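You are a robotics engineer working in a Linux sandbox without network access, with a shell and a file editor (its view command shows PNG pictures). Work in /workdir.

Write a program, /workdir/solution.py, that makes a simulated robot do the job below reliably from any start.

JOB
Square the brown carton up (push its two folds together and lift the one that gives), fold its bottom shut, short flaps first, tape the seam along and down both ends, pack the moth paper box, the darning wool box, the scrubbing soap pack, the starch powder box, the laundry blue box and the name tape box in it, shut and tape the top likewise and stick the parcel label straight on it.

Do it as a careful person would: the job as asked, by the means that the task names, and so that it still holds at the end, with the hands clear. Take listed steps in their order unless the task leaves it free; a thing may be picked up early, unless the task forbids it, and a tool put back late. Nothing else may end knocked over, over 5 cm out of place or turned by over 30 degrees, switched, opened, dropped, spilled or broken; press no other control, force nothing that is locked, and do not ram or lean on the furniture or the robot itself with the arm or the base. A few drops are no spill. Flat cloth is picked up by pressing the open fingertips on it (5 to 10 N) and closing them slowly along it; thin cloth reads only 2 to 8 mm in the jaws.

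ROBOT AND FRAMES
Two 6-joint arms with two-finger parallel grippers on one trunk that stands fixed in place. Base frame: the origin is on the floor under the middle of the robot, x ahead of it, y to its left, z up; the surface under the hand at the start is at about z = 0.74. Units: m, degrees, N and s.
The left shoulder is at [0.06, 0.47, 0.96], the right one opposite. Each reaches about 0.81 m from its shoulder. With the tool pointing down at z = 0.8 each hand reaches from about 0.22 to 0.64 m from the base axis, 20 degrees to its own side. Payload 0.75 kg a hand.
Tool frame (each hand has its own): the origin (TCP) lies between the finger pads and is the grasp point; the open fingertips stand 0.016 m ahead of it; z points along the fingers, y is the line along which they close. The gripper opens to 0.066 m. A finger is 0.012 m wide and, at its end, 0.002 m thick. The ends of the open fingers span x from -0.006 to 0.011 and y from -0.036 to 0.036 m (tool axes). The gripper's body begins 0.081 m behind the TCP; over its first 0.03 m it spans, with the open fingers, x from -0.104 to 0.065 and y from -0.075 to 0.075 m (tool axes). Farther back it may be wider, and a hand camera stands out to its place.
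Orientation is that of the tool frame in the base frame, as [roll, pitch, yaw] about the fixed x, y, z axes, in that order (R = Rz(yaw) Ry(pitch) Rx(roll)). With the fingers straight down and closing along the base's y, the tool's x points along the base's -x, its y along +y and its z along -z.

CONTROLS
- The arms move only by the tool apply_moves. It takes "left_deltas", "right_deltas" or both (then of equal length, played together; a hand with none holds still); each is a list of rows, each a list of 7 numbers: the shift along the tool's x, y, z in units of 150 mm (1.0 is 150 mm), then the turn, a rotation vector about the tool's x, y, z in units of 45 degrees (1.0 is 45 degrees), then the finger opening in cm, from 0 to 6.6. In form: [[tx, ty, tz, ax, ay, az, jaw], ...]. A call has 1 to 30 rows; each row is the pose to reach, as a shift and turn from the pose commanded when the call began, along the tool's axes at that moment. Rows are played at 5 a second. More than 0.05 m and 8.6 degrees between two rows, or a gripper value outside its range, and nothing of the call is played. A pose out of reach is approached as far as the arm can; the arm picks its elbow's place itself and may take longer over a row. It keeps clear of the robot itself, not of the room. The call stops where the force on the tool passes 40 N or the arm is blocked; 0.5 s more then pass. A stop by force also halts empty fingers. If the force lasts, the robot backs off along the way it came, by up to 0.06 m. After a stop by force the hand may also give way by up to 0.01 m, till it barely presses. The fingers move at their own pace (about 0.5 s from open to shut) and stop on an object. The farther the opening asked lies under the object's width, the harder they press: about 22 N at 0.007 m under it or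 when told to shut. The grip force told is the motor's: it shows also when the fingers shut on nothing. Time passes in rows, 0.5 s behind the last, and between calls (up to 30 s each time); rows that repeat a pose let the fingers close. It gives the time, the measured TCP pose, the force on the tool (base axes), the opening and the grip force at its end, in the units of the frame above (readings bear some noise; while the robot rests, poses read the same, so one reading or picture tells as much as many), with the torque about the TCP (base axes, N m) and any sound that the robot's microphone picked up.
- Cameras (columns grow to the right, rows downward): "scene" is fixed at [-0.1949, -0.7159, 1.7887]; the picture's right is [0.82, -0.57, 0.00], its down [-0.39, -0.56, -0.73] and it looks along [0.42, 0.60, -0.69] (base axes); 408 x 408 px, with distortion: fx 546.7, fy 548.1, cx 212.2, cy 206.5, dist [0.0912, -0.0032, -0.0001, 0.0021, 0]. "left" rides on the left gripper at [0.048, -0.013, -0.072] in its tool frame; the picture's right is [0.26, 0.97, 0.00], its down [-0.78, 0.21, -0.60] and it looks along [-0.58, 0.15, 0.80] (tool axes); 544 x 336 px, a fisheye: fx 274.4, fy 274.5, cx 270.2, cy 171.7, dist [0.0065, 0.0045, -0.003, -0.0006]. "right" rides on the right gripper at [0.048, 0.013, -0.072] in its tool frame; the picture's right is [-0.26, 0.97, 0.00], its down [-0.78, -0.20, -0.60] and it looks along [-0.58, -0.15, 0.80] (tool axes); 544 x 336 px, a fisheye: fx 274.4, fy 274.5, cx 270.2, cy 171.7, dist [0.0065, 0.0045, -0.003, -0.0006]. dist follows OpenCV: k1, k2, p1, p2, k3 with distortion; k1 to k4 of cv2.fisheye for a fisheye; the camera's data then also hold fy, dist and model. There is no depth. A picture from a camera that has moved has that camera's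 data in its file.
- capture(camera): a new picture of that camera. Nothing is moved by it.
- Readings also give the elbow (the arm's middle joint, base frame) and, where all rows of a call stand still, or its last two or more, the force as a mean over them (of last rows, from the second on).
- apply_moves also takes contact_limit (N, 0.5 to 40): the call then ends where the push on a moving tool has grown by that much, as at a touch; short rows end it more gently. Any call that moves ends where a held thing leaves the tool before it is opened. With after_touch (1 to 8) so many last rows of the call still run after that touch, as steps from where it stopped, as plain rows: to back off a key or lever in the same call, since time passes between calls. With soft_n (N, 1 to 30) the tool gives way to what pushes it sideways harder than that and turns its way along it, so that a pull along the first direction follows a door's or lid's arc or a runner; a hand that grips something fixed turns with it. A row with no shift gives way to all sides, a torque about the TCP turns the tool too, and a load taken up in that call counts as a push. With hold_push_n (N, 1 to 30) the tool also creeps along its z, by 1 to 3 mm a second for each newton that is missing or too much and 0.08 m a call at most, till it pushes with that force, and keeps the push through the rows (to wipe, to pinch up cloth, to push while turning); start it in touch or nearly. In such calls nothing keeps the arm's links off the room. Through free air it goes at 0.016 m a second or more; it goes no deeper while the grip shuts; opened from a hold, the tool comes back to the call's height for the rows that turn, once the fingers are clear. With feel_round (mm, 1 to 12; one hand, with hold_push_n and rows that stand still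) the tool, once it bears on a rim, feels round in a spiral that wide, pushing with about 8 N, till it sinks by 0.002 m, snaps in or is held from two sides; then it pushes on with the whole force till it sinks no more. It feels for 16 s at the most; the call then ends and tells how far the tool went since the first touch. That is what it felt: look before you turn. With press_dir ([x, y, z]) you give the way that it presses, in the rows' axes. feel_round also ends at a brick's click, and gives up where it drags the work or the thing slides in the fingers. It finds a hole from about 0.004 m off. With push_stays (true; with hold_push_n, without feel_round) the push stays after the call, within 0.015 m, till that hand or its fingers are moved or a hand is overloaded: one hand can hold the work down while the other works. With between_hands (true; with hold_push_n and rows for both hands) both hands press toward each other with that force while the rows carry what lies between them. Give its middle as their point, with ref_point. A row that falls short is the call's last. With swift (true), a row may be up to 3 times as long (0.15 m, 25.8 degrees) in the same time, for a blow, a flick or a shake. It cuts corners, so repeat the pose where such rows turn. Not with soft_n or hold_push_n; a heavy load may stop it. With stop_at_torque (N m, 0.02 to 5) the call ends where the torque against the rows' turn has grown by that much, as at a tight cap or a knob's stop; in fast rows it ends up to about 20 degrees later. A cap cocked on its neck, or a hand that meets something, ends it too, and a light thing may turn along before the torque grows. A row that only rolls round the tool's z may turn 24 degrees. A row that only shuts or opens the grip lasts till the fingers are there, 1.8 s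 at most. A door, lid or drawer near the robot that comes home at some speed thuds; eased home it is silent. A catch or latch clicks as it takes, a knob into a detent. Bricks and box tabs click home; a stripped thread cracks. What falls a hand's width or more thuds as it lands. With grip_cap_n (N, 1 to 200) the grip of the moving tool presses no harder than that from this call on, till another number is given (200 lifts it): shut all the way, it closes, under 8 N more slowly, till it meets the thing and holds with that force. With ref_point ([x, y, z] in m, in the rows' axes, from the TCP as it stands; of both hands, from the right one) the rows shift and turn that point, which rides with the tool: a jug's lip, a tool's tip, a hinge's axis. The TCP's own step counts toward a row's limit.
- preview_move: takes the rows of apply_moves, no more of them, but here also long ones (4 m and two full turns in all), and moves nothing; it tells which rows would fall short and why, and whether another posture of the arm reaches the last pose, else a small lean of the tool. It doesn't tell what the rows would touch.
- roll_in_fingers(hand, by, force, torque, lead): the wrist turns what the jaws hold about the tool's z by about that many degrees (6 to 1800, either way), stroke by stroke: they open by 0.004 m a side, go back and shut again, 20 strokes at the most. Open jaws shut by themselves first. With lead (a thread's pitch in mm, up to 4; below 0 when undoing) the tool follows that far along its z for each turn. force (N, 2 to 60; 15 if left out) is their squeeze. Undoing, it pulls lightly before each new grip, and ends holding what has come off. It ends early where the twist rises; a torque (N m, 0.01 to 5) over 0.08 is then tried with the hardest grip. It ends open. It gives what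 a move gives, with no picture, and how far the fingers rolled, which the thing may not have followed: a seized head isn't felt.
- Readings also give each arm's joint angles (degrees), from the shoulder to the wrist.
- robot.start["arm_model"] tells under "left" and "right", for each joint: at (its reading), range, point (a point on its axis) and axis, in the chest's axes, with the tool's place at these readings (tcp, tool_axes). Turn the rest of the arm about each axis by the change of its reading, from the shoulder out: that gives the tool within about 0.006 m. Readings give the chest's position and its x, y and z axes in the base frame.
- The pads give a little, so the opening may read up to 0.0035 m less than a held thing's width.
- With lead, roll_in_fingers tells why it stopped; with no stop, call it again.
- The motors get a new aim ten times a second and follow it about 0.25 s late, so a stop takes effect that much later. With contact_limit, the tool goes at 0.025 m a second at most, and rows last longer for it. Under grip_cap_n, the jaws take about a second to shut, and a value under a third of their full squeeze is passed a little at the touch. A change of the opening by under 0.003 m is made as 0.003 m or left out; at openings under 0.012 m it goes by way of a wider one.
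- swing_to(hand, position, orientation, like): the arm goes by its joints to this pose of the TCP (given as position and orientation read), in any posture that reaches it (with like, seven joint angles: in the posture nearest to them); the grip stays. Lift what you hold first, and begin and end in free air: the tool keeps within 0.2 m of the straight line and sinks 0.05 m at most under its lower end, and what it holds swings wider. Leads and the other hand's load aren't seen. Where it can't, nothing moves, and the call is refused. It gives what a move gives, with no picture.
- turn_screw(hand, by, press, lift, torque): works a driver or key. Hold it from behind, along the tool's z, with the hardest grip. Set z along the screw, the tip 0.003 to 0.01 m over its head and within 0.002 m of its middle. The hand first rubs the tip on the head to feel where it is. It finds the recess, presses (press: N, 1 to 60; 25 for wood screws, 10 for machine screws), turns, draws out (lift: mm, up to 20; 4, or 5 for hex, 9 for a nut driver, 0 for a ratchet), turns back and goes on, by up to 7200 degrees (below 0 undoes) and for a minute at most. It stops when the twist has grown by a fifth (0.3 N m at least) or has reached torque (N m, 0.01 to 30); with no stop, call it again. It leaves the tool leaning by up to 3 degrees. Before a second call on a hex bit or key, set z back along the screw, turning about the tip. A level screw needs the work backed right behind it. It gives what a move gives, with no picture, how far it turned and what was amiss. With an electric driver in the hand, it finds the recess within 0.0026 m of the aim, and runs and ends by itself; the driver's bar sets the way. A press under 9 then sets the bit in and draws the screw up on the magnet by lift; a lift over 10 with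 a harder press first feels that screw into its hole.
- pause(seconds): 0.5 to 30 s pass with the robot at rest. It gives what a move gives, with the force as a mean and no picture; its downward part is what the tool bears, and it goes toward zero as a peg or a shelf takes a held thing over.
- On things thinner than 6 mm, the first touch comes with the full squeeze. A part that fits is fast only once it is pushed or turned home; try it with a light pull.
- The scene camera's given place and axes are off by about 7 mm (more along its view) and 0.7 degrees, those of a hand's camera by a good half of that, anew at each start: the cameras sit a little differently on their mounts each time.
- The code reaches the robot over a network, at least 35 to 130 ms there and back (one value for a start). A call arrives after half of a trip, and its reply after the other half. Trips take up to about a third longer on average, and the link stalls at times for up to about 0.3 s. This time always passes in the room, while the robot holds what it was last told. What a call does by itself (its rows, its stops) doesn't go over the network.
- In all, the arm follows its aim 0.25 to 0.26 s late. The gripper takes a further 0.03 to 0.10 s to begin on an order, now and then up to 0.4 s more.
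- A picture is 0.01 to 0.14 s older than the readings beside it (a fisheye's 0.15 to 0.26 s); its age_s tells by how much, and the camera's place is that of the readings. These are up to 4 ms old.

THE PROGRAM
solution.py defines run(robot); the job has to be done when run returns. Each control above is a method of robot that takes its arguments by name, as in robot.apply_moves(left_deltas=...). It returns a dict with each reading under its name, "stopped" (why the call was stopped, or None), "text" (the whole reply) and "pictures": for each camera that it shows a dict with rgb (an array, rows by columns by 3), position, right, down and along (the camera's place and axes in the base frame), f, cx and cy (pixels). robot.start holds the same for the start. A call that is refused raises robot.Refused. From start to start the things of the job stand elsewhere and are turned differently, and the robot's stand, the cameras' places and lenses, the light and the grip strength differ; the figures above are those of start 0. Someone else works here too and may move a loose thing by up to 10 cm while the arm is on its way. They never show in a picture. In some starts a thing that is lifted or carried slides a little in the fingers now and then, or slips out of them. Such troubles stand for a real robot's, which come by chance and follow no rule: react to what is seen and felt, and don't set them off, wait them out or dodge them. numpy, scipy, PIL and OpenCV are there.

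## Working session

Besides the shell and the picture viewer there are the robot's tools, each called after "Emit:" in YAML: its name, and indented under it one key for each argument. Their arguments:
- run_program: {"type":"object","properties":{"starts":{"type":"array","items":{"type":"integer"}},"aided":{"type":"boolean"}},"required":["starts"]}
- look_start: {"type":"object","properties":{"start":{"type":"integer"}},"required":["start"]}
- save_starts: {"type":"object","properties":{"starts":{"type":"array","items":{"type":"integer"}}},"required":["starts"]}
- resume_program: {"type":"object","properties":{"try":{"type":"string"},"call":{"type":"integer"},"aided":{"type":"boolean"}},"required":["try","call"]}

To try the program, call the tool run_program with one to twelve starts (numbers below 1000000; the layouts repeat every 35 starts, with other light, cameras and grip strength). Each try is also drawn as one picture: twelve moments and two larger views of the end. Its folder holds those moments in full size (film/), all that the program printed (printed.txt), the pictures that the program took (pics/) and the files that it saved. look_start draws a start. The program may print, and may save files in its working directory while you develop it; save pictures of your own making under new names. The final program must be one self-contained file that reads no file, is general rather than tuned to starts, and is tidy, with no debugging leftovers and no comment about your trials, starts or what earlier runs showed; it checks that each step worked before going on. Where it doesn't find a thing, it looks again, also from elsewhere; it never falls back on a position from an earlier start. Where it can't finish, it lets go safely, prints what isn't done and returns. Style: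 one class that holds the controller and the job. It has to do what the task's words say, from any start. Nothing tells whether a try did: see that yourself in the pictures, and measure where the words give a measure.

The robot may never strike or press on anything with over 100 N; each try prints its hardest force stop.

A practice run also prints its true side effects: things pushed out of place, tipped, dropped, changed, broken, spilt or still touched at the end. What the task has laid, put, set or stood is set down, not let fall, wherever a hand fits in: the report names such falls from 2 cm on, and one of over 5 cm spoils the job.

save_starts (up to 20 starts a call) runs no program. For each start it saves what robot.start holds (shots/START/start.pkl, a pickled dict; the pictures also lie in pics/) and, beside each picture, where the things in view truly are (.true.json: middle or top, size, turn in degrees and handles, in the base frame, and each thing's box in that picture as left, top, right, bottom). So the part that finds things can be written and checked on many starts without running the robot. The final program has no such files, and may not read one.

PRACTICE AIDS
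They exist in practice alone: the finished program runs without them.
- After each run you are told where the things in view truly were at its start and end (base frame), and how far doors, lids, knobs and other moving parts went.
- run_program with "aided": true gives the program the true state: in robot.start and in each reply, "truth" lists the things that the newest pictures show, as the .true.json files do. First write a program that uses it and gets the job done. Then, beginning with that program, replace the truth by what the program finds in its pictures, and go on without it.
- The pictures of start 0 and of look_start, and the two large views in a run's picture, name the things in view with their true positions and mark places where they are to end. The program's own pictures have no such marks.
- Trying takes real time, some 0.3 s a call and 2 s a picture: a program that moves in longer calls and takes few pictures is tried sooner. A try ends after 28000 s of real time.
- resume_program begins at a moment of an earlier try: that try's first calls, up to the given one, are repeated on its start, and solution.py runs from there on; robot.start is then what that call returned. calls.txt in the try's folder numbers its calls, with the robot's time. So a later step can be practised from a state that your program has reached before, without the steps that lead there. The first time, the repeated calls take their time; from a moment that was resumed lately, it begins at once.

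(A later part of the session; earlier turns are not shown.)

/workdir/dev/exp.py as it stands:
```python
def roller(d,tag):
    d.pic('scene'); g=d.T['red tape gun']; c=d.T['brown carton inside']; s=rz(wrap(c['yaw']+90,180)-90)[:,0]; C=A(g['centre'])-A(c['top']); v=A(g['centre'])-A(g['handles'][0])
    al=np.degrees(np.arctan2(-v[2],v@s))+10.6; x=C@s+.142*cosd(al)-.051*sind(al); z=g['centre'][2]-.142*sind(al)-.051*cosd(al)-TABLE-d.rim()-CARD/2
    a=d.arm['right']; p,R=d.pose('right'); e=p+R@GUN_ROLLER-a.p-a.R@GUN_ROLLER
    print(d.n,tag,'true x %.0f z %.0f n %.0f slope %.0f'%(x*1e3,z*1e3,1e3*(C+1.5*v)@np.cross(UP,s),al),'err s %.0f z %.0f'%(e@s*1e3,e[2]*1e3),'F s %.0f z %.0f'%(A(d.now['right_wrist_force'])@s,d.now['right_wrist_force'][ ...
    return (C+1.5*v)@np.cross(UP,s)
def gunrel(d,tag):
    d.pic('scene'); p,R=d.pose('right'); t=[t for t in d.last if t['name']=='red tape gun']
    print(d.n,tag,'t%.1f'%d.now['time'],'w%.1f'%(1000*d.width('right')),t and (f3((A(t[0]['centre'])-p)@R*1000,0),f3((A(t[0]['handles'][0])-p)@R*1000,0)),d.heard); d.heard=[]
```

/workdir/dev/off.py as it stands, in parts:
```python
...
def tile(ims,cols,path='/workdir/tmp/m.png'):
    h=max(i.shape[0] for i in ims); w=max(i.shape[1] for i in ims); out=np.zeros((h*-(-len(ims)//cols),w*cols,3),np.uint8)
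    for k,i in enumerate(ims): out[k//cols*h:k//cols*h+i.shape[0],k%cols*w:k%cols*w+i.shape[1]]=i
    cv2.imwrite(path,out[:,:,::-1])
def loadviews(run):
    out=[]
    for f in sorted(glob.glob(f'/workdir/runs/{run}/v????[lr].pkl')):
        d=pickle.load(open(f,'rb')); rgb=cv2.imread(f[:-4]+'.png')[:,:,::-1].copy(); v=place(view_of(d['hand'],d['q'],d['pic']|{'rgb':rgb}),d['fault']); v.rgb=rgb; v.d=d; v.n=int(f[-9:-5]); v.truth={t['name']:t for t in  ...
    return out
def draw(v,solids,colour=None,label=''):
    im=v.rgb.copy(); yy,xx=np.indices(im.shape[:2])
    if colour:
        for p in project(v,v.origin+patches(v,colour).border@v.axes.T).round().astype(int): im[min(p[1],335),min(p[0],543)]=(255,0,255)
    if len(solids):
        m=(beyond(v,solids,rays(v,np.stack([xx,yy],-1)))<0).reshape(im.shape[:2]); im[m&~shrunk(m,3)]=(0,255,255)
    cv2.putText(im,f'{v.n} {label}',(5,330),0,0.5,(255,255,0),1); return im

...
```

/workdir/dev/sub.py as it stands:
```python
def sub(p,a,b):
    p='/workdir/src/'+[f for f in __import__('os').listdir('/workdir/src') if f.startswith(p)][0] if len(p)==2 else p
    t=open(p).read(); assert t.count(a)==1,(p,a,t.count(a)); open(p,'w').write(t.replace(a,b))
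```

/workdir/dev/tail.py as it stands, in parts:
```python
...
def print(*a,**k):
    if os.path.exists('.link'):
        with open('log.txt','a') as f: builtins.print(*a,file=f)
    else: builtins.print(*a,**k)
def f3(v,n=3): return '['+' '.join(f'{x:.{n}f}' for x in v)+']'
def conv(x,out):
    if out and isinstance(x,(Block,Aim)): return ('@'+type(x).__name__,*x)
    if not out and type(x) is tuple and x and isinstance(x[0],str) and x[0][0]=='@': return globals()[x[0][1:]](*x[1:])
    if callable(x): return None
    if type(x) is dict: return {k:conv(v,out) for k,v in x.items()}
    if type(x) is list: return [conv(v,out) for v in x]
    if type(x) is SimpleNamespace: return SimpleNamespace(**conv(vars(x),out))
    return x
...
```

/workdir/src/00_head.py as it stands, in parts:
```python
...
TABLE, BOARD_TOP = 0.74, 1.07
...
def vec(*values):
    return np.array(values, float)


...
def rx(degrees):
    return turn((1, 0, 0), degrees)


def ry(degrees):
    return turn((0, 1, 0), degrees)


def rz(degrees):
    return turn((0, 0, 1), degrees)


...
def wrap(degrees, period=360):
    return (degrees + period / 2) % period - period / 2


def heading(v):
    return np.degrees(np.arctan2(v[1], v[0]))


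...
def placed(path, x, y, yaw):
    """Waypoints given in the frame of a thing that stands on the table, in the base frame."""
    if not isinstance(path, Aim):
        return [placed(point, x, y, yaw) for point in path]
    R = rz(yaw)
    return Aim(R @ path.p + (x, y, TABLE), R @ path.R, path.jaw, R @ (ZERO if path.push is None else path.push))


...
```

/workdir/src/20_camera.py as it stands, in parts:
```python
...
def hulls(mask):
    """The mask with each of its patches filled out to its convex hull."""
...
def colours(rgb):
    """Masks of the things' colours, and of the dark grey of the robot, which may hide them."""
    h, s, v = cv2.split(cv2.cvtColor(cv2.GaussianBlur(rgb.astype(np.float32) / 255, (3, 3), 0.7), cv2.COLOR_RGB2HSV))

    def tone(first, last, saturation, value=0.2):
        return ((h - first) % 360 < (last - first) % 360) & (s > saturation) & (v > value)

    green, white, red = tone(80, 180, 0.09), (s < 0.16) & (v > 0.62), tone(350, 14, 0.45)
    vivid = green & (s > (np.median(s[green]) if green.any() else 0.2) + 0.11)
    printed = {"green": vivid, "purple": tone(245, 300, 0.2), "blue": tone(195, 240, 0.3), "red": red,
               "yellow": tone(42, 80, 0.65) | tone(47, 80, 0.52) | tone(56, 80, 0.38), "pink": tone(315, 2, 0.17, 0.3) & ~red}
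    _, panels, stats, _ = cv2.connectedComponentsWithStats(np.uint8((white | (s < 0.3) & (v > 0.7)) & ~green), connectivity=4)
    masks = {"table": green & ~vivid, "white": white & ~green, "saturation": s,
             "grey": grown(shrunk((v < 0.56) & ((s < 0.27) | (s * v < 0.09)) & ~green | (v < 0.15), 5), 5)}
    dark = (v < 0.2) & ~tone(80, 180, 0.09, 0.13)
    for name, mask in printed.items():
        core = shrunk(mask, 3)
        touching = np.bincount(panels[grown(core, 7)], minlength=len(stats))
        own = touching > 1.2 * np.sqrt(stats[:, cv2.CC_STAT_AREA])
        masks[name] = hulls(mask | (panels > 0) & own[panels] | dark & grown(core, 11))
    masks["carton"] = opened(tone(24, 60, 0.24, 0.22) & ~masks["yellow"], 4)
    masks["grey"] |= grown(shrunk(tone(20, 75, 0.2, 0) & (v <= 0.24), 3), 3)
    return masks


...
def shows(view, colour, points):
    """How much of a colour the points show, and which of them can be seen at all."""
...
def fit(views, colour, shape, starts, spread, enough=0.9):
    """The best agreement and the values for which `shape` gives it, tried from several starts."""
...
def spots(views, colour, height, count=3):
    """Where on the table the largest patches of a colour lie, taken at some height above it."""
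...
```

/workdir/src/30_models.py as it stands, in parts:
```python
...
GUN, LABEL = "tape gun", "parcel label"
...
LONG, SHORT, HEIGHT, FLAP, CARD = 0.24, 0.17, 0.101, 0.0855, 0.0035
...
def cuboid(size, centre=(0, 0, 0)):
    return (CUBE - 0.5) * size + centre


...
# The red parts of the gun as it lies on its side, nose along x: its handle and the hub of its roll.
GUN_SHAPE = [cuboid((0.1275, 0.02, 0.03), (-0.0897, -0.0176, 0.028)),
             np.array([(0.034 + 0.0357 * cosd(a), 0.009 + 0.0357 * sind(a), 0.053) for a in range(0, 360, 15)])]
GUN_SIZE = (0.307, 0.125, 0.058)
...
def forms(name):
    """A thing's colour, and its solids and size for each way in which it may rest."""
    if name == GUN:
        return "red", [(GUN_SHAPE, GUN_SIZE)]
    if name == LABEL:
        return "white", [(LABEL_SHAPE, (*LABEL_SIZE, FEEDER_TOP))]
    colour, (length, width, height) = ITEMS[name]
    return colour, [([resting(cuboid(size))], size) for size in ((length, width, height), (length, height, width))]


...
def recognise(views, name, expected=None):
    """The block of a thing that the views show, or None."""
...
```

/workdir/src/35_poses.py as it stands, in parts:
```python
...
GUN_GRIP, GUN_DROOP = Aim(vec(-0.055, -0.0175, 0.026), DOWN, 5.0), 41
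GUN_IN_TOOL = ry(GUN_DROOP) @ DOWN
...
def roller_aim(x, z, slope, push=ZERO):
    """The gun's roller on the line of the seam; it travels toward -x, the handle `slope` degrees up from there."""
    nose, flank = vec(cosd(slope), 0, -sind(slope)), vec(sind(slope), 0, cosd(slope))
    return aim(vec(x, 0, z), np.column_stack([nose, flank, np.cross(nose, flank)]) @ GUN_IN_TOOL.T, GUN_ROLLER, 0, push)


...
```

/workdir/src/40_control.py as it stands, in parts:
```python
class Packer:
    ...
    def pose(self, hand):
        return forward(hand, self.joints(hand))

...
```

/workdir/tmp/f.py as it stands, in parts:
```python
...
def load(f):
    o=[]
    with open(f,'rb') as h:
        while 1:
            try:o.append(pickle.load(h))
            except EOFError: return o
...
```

View /workdir/tmp/m.png

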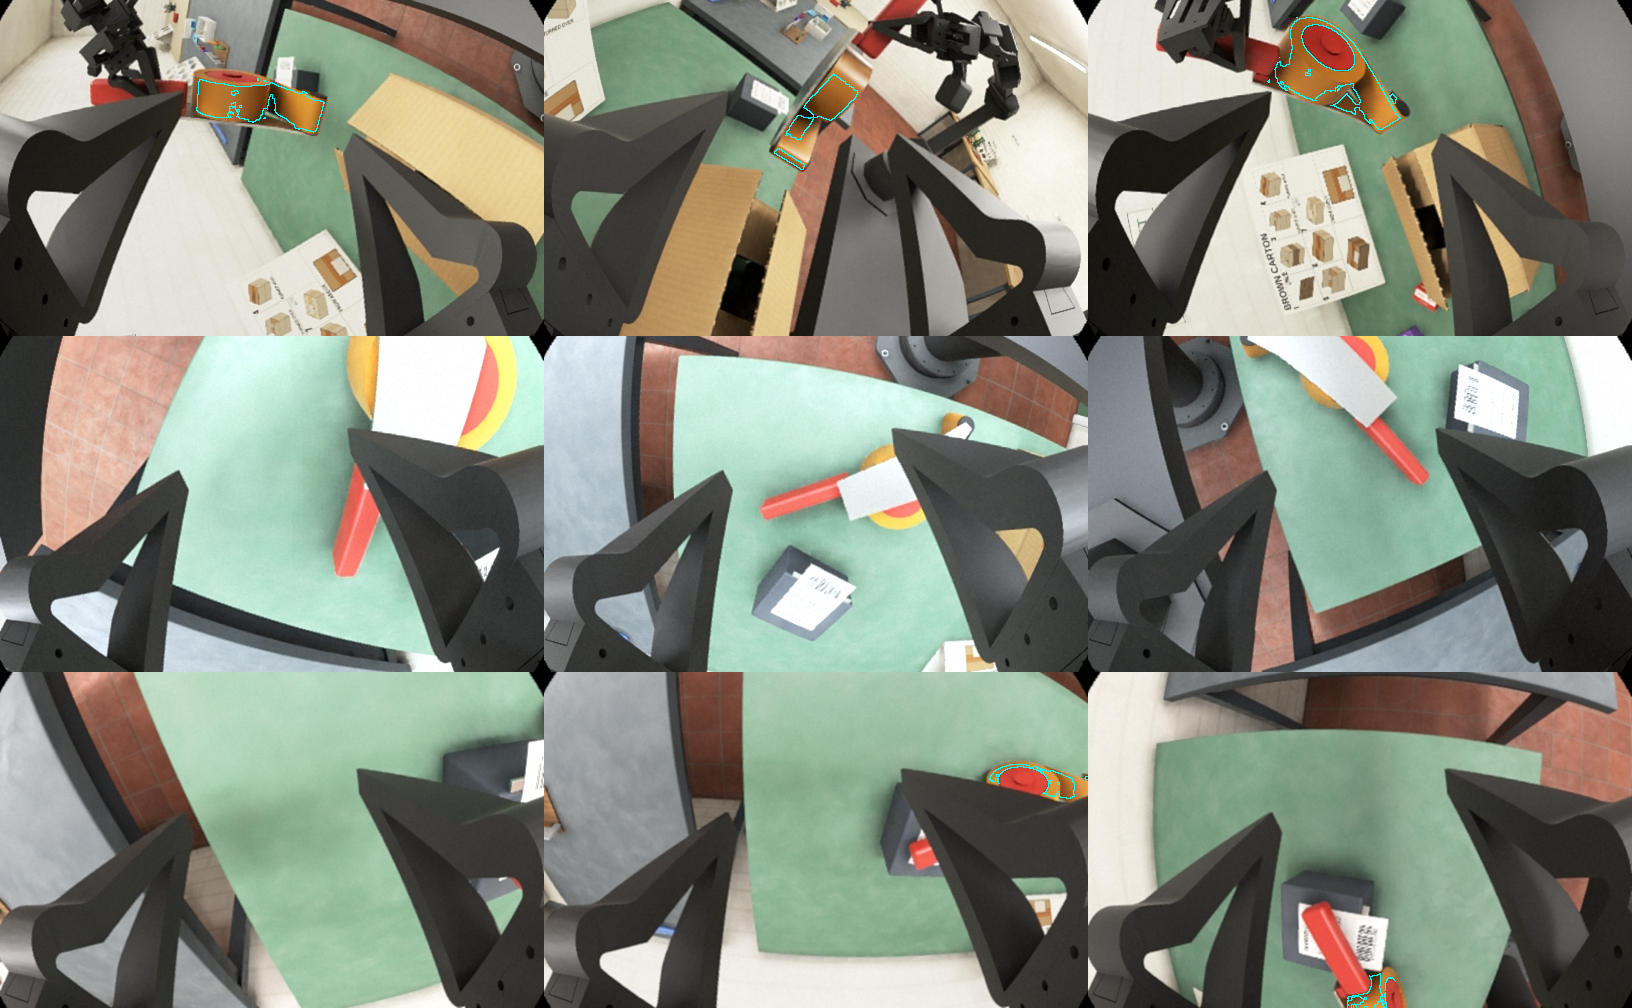

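```bash
cd /workdir; cat > tmp/a.py <<'E'
exec(open('/workdir/dev/off.py').read())
st=conv(pickle.load(open('/workdir/runs/082_start5/c186.state','rb')),False)
V=[v for v in loadviews('094_start5') if v.hand=='left']; c=st['carton']; print(c.pose)
a=placed(roller_aim(.17,HEIGHT+FLAP+CARD/2+.06,105),*c.pose); ims=[]
def held(x): 
    R=a.R@ry(x[0])@GUN_IN_TOOL
    return lambda P:(P-GUN_GRIP.p+(x[1],0,x[2]))@R.T+a.p
for v in V:
    for shape in (GUN_SHAPE,GUN_SHAPE[:1]):
        sc,x=fit([v],'red',lambda x:[held(x)(P) for P in shape],[vec(0,0,0),vec(10,.02,0),vec(-10,0,0)],vec(8,.015,.006))
        r=held(x)(GUN_GRIP.p+(0.201,-0.0335,0)); loc=(r-(*c.pose[:2],TABLE+HEIGHT+FLAP+CARD/2))@rz(c.pose[2])
        print(v.n,len(shape),'%.2f'%sc,f3(x),f3(loc*1000,0))
        ims.append(draw(v,[held(x)(P) for P in shape],'red'))
tile(ims,2)
E
python3 tmp/a.py
```

```text
[ 3.73040404e-01  1.78297101e-02 -8.41118350e+01]
203 2 0.91 [-0.898 0.011 0.002] [167 -5 49]
203 1 0.89 [-1.578 0.011 0.002] [167 -8 49]
206 2 0.28 [7.383 0.018 0.001] [166 28 44]
206 1 0.18 [8.441 0.055 0.001] [156 37 9]
209 2 0.82 [-1.942 0.012 -0.002] [167 -5 49]
209 1 0.72 [0.210 0.012 -0.001] [167 2 48]
```

View /workdir/tmp/m.png

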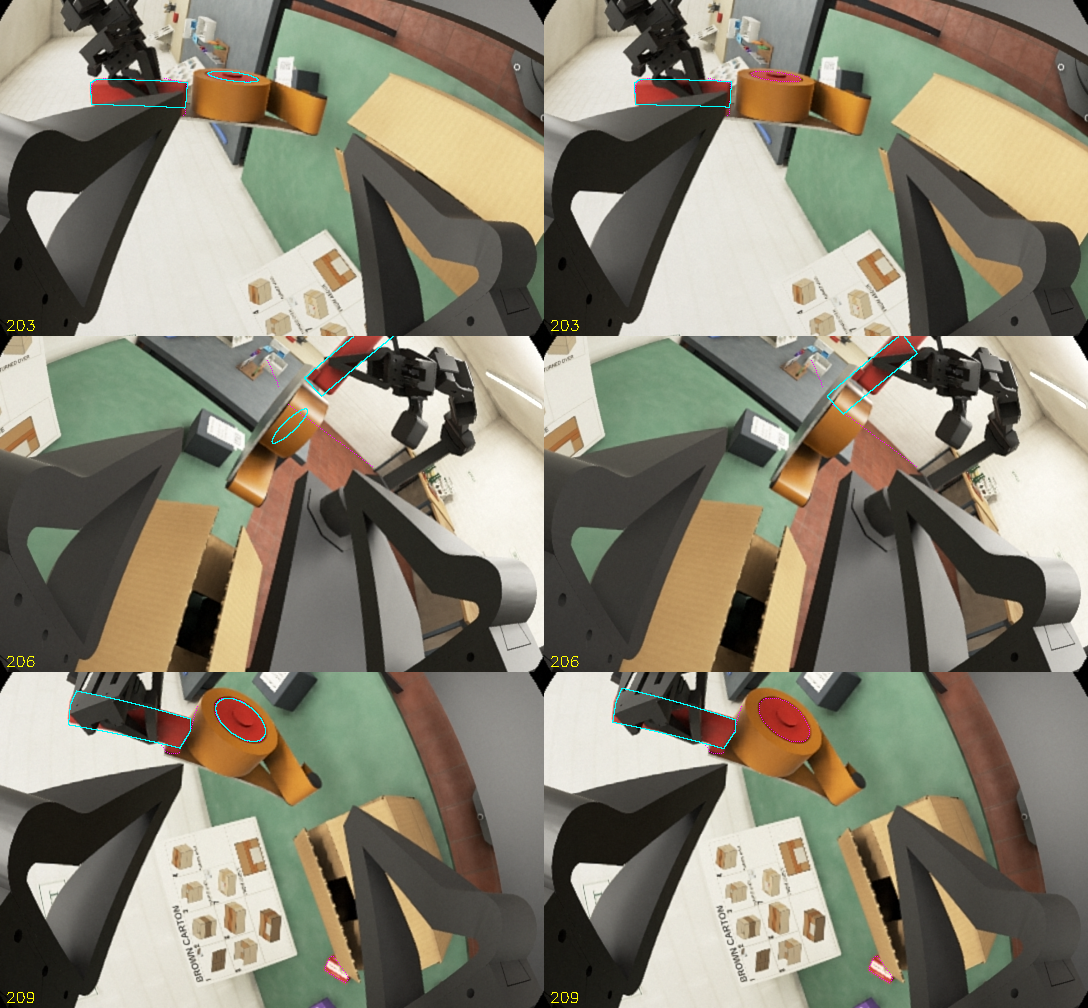

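```bash
cd /workdir; cat runs/089_start22/log.txt | cut -c1-200 | tail -20; echo; cat runs/090_start22/log.txt | cut -c1-200 | tail -20; ls runs/090_start22; cat dev/dry.py | head -70
```

```text
  see 259 moth pap ok [0.631 0.396] 65 err [2 -3] -1 
265 press L p[0.624 0.398 0.782] e[2 -2 3] r[-0 -0 -0] F[-5 1 10] w35.8 q[-87 -19 67]
266 drag L p[0.582 0.396 0.782] e[1 -3 3] r[-0 -0 -1] F[1 0 3] w36.2 q[71 -20 -50]
  see 270 moth pap ok [0.608 0.397] 74 err [0 -4] 0 
moth  45 0 moved [-21 -1 0] turned 8 tilt 0
  see 274 laundry  ok [0.596 0.496] 4 err [0 -4] -0 
CRASH Traceback (most recent call last):
  File "solution.py", line 1986, in run
    try: trial(robot)
  File "solution.py", line 2004, in trial
    d.travel(left=path); d.go('left',path[1]); d.settle('left'); d.go('left',path[2:4],step=.005); d.show('press','left'); d.go('left',path[4],step=.004,swivel=3); d.show('drag','left'); d.go('left',p
  File "solution.py", line 1972, in travel
    return Packer.travel(s,*a,**k)
  File "solution.py", line 915, in travel
    raise Failed(f"the {hand} hand does not reach")
<run_path>.Failed: the left hand does not reach


  see 302 laundry  ok [0.714 0.518] 6 err [1 -5] -0 
ease (np.float64(-6.655326383434522), array([ -11.45469085,   45.82999782,   73.07561168, -131.18372424,
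        -30.06177604,  -68.70793068]))
  see 306 laundry  ok [0.714 0.519] 5 err [1 -4] -1 
ease (1.0, array([  1.14485229,  49.19311554,  60.73395009, -25.75279811,
        41.89788771,  45.41050129]))
311 press L p[0.708 0.516 0.788] e[-0 1 2] r[-0 -0 0] F[-7 -1 12] w36.6 q[-29 36 50]
312 drag L p[0.720 0.519 0.789] e[2 -3 2] r[-0 -0 -0] F[-3 -1 5] w36.4 q[28 38 -48]
  see 315 laundry  ok [0.716 0.520] 2 err [1 -5] -1 
laund 35 0 -0.01 -50 moved [2 2 0] turned -3 tilt 0
  see 319 laundry  ok [0.716 0.521] 3 err [1 -4] -0 
ease (np.float64(-0.5277846302062903), array([-4.40594932e+00,  4.23758198e+01,  8.35933458e+01, -1.13686838e-13,
        2.03083446e+00,  1.13686838e-13]))
  see 323 laundry  ok [0.716 0.521] 3 err [1 -4] -0 
ease (np.float64(0.536927812145952), array([-4.40783593, 44.50609798, 72.19431793, -0.        , 23.29958409,
       -0.        ]))
327 press L p[0.710 0.520 0.788] e[3 0 2] r[0 -1 0] F[-3 0 7] w0.4 q[0 17 0]
328 drag L p[0.679 0.517 0.789] e[1 -1 3] r[0 -0 -0] F[4 1 3] w0.4 q[0 11 0]
  see 331 laundry  ok [0.687 0.517] 1 err [1 -4] -1 
laund 40 0 0.03 0 moved [-29 -2 0] turned -1 tilt 0
calls.txt
data.pkl
film
film.png
log.txt
pics
printed.txt
solution.py
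v0257l.pkl
v0257l.png
v0260l.pkl
v0260l.png
v0276l.pkl
v0276l.png
v0278l.pkl
v0278l.png
v0287l.pkl
v0287l.png
v0289l.pkl
v0289l.png
v0291l.pkl
v0291l.png
v0298l.pkl
v0298l.png
v0300l.pkl
v0300l.png
v0302l.pkl
v0302l.png
v0304l.pkl
v0304l.png
v0306l.pkl
v0306l.png
v0315l.pkl
v0315l.png
v0317l.pkl
v0317l.png
v0319l.pkl
v0319l.png
v0321l.pkl
v0321l.png
v0323l.pkl
v0323l.png
v0331l.pkl
v0331l.png
"""kinematic dry run on the true layouts"""
exec(open('/workdir/dev/off.py').read())
import inspect,time
EDGE=[.23,.26,.26,.25,.23,.27,.24,.23,.26,.26,.27,.2,.27,.23,.22,.26,.27,.32,.27,.2,.23,.23,.27,.28,.3,.26,.28,.25,.25,.31,.27,.25,.28,.29,.25]
MID=[.18,-.05,.07,.09,-.09,.01,.04,-.05,.07,-.07,-.04,.05,.09,-.07,-.07,0,0,-.07,.03,.09,-.07,-.02,.02,0,.15,0,.05,0,-.03,.02,.04,.13,.12,.03,-.1]
class Dry(Packer):
    def __init__(s,n):
        class Rb: start=start(n)
        Packer.__init__(s,Rb); T=things(n); s.w={}; s.rows=0; s.ev=[]; s.wd=0.066
        if 'brown carton' in T: t=T['brown carton']; c=A(t['centre'])+0.085*rz(t['yaw'])[:,0]
        else: t=T['brown carton inside']; c=A(t['top'])+0.085*rz(t['yaw'])[:,0]+0.045*rz(t['yaw'])[:,1]
        s.expect(pose=vec(*c[:2],t['yaw'])); S=rz(t['yaw'])[:,0]
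        s.blocks['table']=s.blocks['table']._replace(top=TABLE); s.bench=vec(0.38,0.015,-86)
        for k,(col,size) in ITEMS.items(): s.blocks[k]=Block(vec(*T[k]['centre'][:2],TABLE),T[k]['yaw'],size[:2],TABLE+size[2])
        s.free=(MAP[...,0]>EDGE[n])&(np.abs(MAP[...,1]-MID[n])<.71); l=T[LABEL]; s.accept(LABEL,Block(vec(*l['centre'][:2],TABLE),wrap(l['yaw']+90,180),LABEL_SIZE,TABLE+.075))
        g=T.get('red tape gun') or GUNS.get(n) or dict(centre=[min(.58,c[0]+.1+.2*S[0]),min(-.21,c[1]-.3)],yaw=0); s.blocks[GUN]=Block(vec(*g['centre'][:2],TABLE),g['yaw'],GUN_SIZE[:2],TABLE+.058)
        bx=max(0.7,*(T[k]['centre'][0]+.06 for k in ITEMS if abs(T[k]['centre'][1]-c[1])<.25),0); s.blocks['board']=Block(vec(bx+.15,c[1]),0,(.3,.42),BOARD_TOP)
        s.free=(MAP[...,0]>EDGE[n])&(np.abs(MAP[...,1]-MID[n])<.71); s.bench[0]=max(.38,EDGE[n]+.07)
        s.live=True; s.gun_home=s.blocks[GUN]
    live=False
    now=property(lambda s: dict(s._now,right_wrist_force=[0,0,9]),lambda s,v: setattr(s,'_now',v))
    def joints(s,h): return s.arm[h].q if s.live else Packer.joints(s,h)
    def width(s,h): return s.wd
    def where(s): return '/'.join([f.function for f in inspect.stack()[2:12] if f.function not in('move','go','shift','play','<module>','run','where','warn','touch','grip','<lambda>','note')][:2][::-1])
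    def warn(s,kind,val):
        k=s.where()+':'+kind; s.w[k]=min(s.w.get(k,9e9),val)
    def call(s,name,**kw): return dict(stopped=None,text='')
    def move(s,left=None,right=None,**kw):
        for h,p in zip(HANDS,(left,right)):
            for a in ([] if p is None else [p] if isinstance(p,Aim) else p):
                if a.p is not None and a.R is not None and stretch(h,a.p,a.R)>0.597: s.warn(h[0]+'reach',-round(stretch(h,a.p,a.R)*1000))
        return Packer.move(s,left,right,**kw)
    def play(s,tracks,**kw):
        f=s.where()
        for rows in zip(*tracks.values()):
            s.rows+=1
            for h,(q,jaw,push) in zip(tracks,rows):
                a=s.arm[h]
                if np.abs(q-a.q).max()>25: s.warn(h[0]+'jump',-round(np.abs(q-a.q).max()))
                if margin(q)<2: s.warn(h[0]+'lim%d'%(1+np.argmin(np.minimum(q-JOINT_MIN,JOINT_MAX-q))),round(margin(q)))
                a.q,a.jaw,a.push=q,jaw,push; a.p,a.R=forward(h,q)
            for h in tracks:
                for k,v in zip(['other','self',*s.blocks],s.room(h,s.arm[h].q)):
                    if k=='other': v+=0.025
                    if v<0 and not(k=='table' and 'gun' in f and 'travel' not in f) and not(k=='carton' and 'travel' not in f) and not(k==s.target and 'travel' not in f) and not(k=='table' and v>-.012) and not (k==s.target and len(s.arm[h].held)): s.warn(h[0]+'-'+k[:6],round(v*1000))
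    target=None
    def settle(s,*h,**k): pass
    def touch(s,h,by,limit=5): s.shift(h,by*0.5); return True
    def span(s): return 0.4 if s.arm['right'].p[2]>0.775 else 0.42
    def capture(s,h): return None
    def see_carton(s,walls=()):
        for h in HANDS: s.look(h,vec(*s.carton.pose[:2],(TABLE+s.blocks['carton'].top)/2),0.4,(25,40))
    def take(s,name,hand,grip,width,force):
        s.target=name; s.wd=width; Packer.take(s,name,hand,grip,width,force); s.ev.append(name[:3]+hand[0].upper())
    def rake(s,name,*a): s.target=name; s.ev.append('RAKE-%s-%s%d-%d'%(name[:3],a[0][0],a[2],a[3]*1000)); Packer.rake(s,name,*a)
    def twist_flat(s): s.ev.append('TWIST'); Packer.twist_flat(s)
    def make_room(s):
        Packer.make_room(s); s.ev+=['NOTREADY-'+n[:3] for n in ITEMS if n in s.blocks and not s.ready(n)]
    def taped(s): s.look("right", set_down([vec(0.08, 0, s.rim())], *s.carton.pose)[0], 0.3, (45, 55), (0, 20, 40)); return True
    done=()
    def contains(s,v,name): return name in s.done
    def put_in(s,name): Packer.put_in(s,name); s.done+=(name,)
    def see_label(s,held): s.look("left", vec(*s.label_place()[:2], TABLE + SHUT_HEIGHT + 0.06 * held), 0.28, (20, 35)); return ZERO
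    def plan_label(s): r=Packer.plan_label(s); s.ev.append('L%d/%d/%d'%r); s.target=LABEL; return r
def recognise(views,name,expected=None): return expected
GUNS={int(k):v for k,v in json.load(open('/workdir/dev/guns.json')).items()}|{8:dict(centre=[.44,-.24],yaw=2),5:dict(centre=[.593,-.318],yaw=-2),19:dict(centre=[.438,-.21],yaw=15),34:dict(centre=[.474,-.397],yaw=4),12:dict(centre=[.57,-.205],yaw=-5)}
if __name__=='__main__':
    steps=sys.argv[1].split(',')
    for n in map(int,sys.argv[2:]) if len(sys.argv)>2 else range(35):
        d=Dry(n); t=time.time(); d.travel(ASIDE,ASIDE); d.w={}
```

```bash
cd /workdir; cp -r src tmp/src_ctx11; cat > tmp/e.py <<'E'
exec(open('/workdir/dev/sub.py').read())
sub('20','''    masks = {"table": green & ~vivid, "white": white & ~green, "saturation": s,
''','''    masks = {"table": green & ~vivid, "white": white & ~green, "saturation": s, "gun": hulls(red),
''')
sub('30','return "red", [(GUN_SHAPE, GUN_SIZE)]','return "gun", [(GUN_SHAPE, GUN_SIZE)]')
t=open('/workdir/src/30_models.py').read().rstrip('\n')+'''


def find_handle(views):
    """The free end of the gun's handle and its direction toward the nose, however the gun lies; or None."""
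    def shape(x):
        return [cuboid(HANDLE_SIZE) @ (rz(x[3]) @ ry(x[4]) @ rx(x[5])).T + x[:3]]

    def hub_toward(direction):
        points = x[:3] + 0.125 * direction + np.vstack([cuboid(size) for size in np.linspace(0.01, 0.09, 9)])
        return sum(weight * shows(view, colour, points)[0].sum()
                   for view in views for colour, weight in (("gun", 4), ("yellow", 1), ("carton", 1)))

    starts = [vec(x, y, TABLE + 0.04, yaw, 0, 20) for x, y in spots(views, "gun", 0.04, 2 + len(views)) for yaw in range(0, 180, 45)]
    score, x = fit(views, "gun", shape, starts, vec(0.04, 0.04, 0.03, 30, 12, 40))
    if score < 0.72 or not -0.005 < x[2] - TABLE < 0.2:
        return None
    along = rz(x[3]) @ ry(x[4]) @ X
    along = max((along, -along), key=hub_toward)
    return x[:3] - HANDLE_SIZE[0] / 2 * along, along
'''
open('/workdir/src/30_models.py','w').write(t)
sub('30','''GUN_SHAPE = [cuboid((0.1275, 0.02, 0.03), (-0.0897, -0.0176, 0.028)),''','''HANDLE_SIZE = (0.1275, 0.02, 0.03)
GUN_SHAPE = [cuboid(HANDLE_SIZE, (-0.0897, -0.0176, 0.028)),''')
E
python3 tmp/e.py; cat > tmp/a.py <<'E'
exec(open('/workdir/dev/off.py').read())
import time
for run,ns in (('082_start2',((458,),(460,),(462,),(460,462),(458,462))),('082_start22',((295,),(297,),(295,297)))):
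    V={v.n:v for v in loadviews(run)}
    for n in ns:
        t0=time.time(); vs=[V[k] for k in n]; r=find_handle(vs); t=vs[-1].truth['red tape gun']
        print(run,n,r and (f3(r[0]+.064*r[1]),'%.0f'%heading(r[1]),'%.2f'%r[1][2]),t['handles'],t['yaw'],recognise(vs,GUN),'%.1fs'%(time.time()-t0))
    k=0
    for v in V.values():
        t=v.truth.get('red tape gun'); r=find_handle([v]) if v.hand=='right' else None
        if r and (not t or np.linalg.norm(r[0]+.064*r[1]-t['handles'][0])>.03 or abs(wrap(heading(r[1])-t['yaw']))>20): print('  odd',v.n,f3(r[0]+.064*r[1]),'%.0f'%heading(r[1]),t and (t['handles'],t['yaw']))
        elif r: k+=1
    print(k,'good')
E
python3 tmp/a.py
```

```text
082_start2 (458,) ('[0.445 -0.421 0.756]', '121', '0.09') [[0.442, -0.421, 0.761]] 120.0 None 0.2s
082_start2 (460,) ('[0.445 -0.415 0.751]', '120', '0.05') [[0.442, -0.421, 0.761]] 120.0 None 0.3s
082_start2 (462,) ('[0.451 -0.419 0.740]', '121', '0.07') [[0.442, -0.421, 0.761]] 120.0 None 0.3s
082_start2 (460, 462) ('[0.442 -0.414 0.758]', '120', '0.01') [[0.442, -0.421, 0.761]] 120.0 None 0.7s
082_start2 (458, 462) ('[0.442 -0.415 0.755]', '119', '0.00') [[0.442, -0.421, 0.761]] 120.0 None 0.7s
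  odd 28 [0.436 -0.188 0.799] 153 None
  odd 33 [0.423 -0.205 0.775] 1 None
  odd 35 [0.436 -0.159 0.806] 12 None
  odd 41 [0.615 0.299 0.779] 69 ([[0.434, -0.217, 0.769]], -8.0)
  odd 45 [0.432 -0.215 0.833] -6 ([[0.434, -0.217, 0.769]], -8.0)
  odd 69 [0.643 -0.240 0.778] -66 None
  odd 76 [0.436 -0.172 0.828] 2 None
  odd 79 [0.620 0.289 0.780] 35 ([[0.434, -0.217, 0.769]], -8.0)
  odd 86 [0.432 -0.217 0.826] -5 ([[0.434, -0.217, 0.769]], -8.0)
  odd 110 [0.644 -0.241 0.776] -65 None
  odd 117 [0.438 -0.173 0.828] 2 None
  odd 120 [0.618 0.290 0.780] 34 ([[0.434, -0.217, 0.769]], -8.0)
  odd 267 [0.316 -0.361 0.783] -44 None
  odd 276 [0.307 -0.350 0.780] 139 None
  odd 295 [0.285 -0.332 0.780] 136 None
  odd 299 [0.325 -0.366 0.781] -45 None
  odd 343 [0.304 -0.344 0.781] -40 None
  odd 399 [0.276 -0.333 0.781] -21 None
  odd 421 [0.399 -0.451 0.776] -173 None
  odd 470 [0.437 -0.420 0.776] -60 ([[0.442, -0.421, 0.761]], 120.0)
  odd 506 [0.437 -0.420 0.775] -60 ([[0.442, -0.421, 0.761]], 120.0)
  odd 542 [0.437 -0.421 0.776] -60 ([[0.442, -0.421, 0.761]], 120.0)
  odd 578 [0.437 -0.420 0.776] -61 ([[0.442, -0.421, 0.761]], 120.0)
  odd 614 [0.436 -0.421 0.777] -61 ([[0.442, -0.421, 0.761]], 120.0)
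  odd 650 [0.438 -0.420 0.775] -60 ([[0.442, -0.421, 0.761]], 120.0)
  odd 686 [0.437 -0.421 0.776] -61 ([[0.442, -0.421, 0.761]], 120.0)
  odd 722 [0.437 -0.421 0.775] -60 ([[0.442, -0.421, 0.761]], 120.0)
49 good
082_start22 (295,) None [[0.502, -0.451, 0.831]] 120.0 None 0.4s
082_start22 (297,) ('[0.494 -0.452 0.831]', '121', '-0.03') [[0.502, -0.451, 0.831]] 120.0 None 0.4s
082_start22 (295, 297) ('[0.493 -0.454 0.835]', '119', '-0.04') [[0.502, -0.451, 0.831]] 120.0 None 1.1s
  odd 31 [0.386 -0.263 0.784] -24 None
  odd 41 [0.619 0.112 0.776] 51 ([[0.413, -0.302, 0.769]], -1.0)
  odd 45 [0.642 0.150 0.777] 57 ([[0.413, -0.302, 0.769]], -1.0)
  odd 72 [0.384 -0.262 0.785] -25 None
  odd 78 [0.620 0.113 0.775] 52 ([[0.413, -0.302, 0.769]], -1.0)
  odd 83 [0.403 -0.330 0.810] -8 ([[0.413, -0.302, 0.769]], -1.0)
  odd 85 [0.422 -0.320 0.827] -5 ([[0.413, -0.302, 0.769]], -1.0)
  odd 301 [0.509 -0.432 0.804] 130 ([[0.502, -0.451, 0.831]], 120.0)
  odd 331 [0.564 -0.463 0.779] 88 ([[0.502, -0.451, 0.831]], 120.0)
  odd 403 [0.565 -0.461 0.780] 45 ([[0.502, -0.451, 0.831]], 120.0)
  odd 437 [0.606 -0.415 0.779] 47 ([[0.502, -0.451, 0.831]], 120.0)
  odd 475 [0.566 -0.461 0.780] 89 ([[0.502, -0.451, 0.831]], 120.0)
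  odd 561 [0.434 -0.365 0.784] 26 ([[0.502, -0.451, 0.831]], 120.0)
41 good
```

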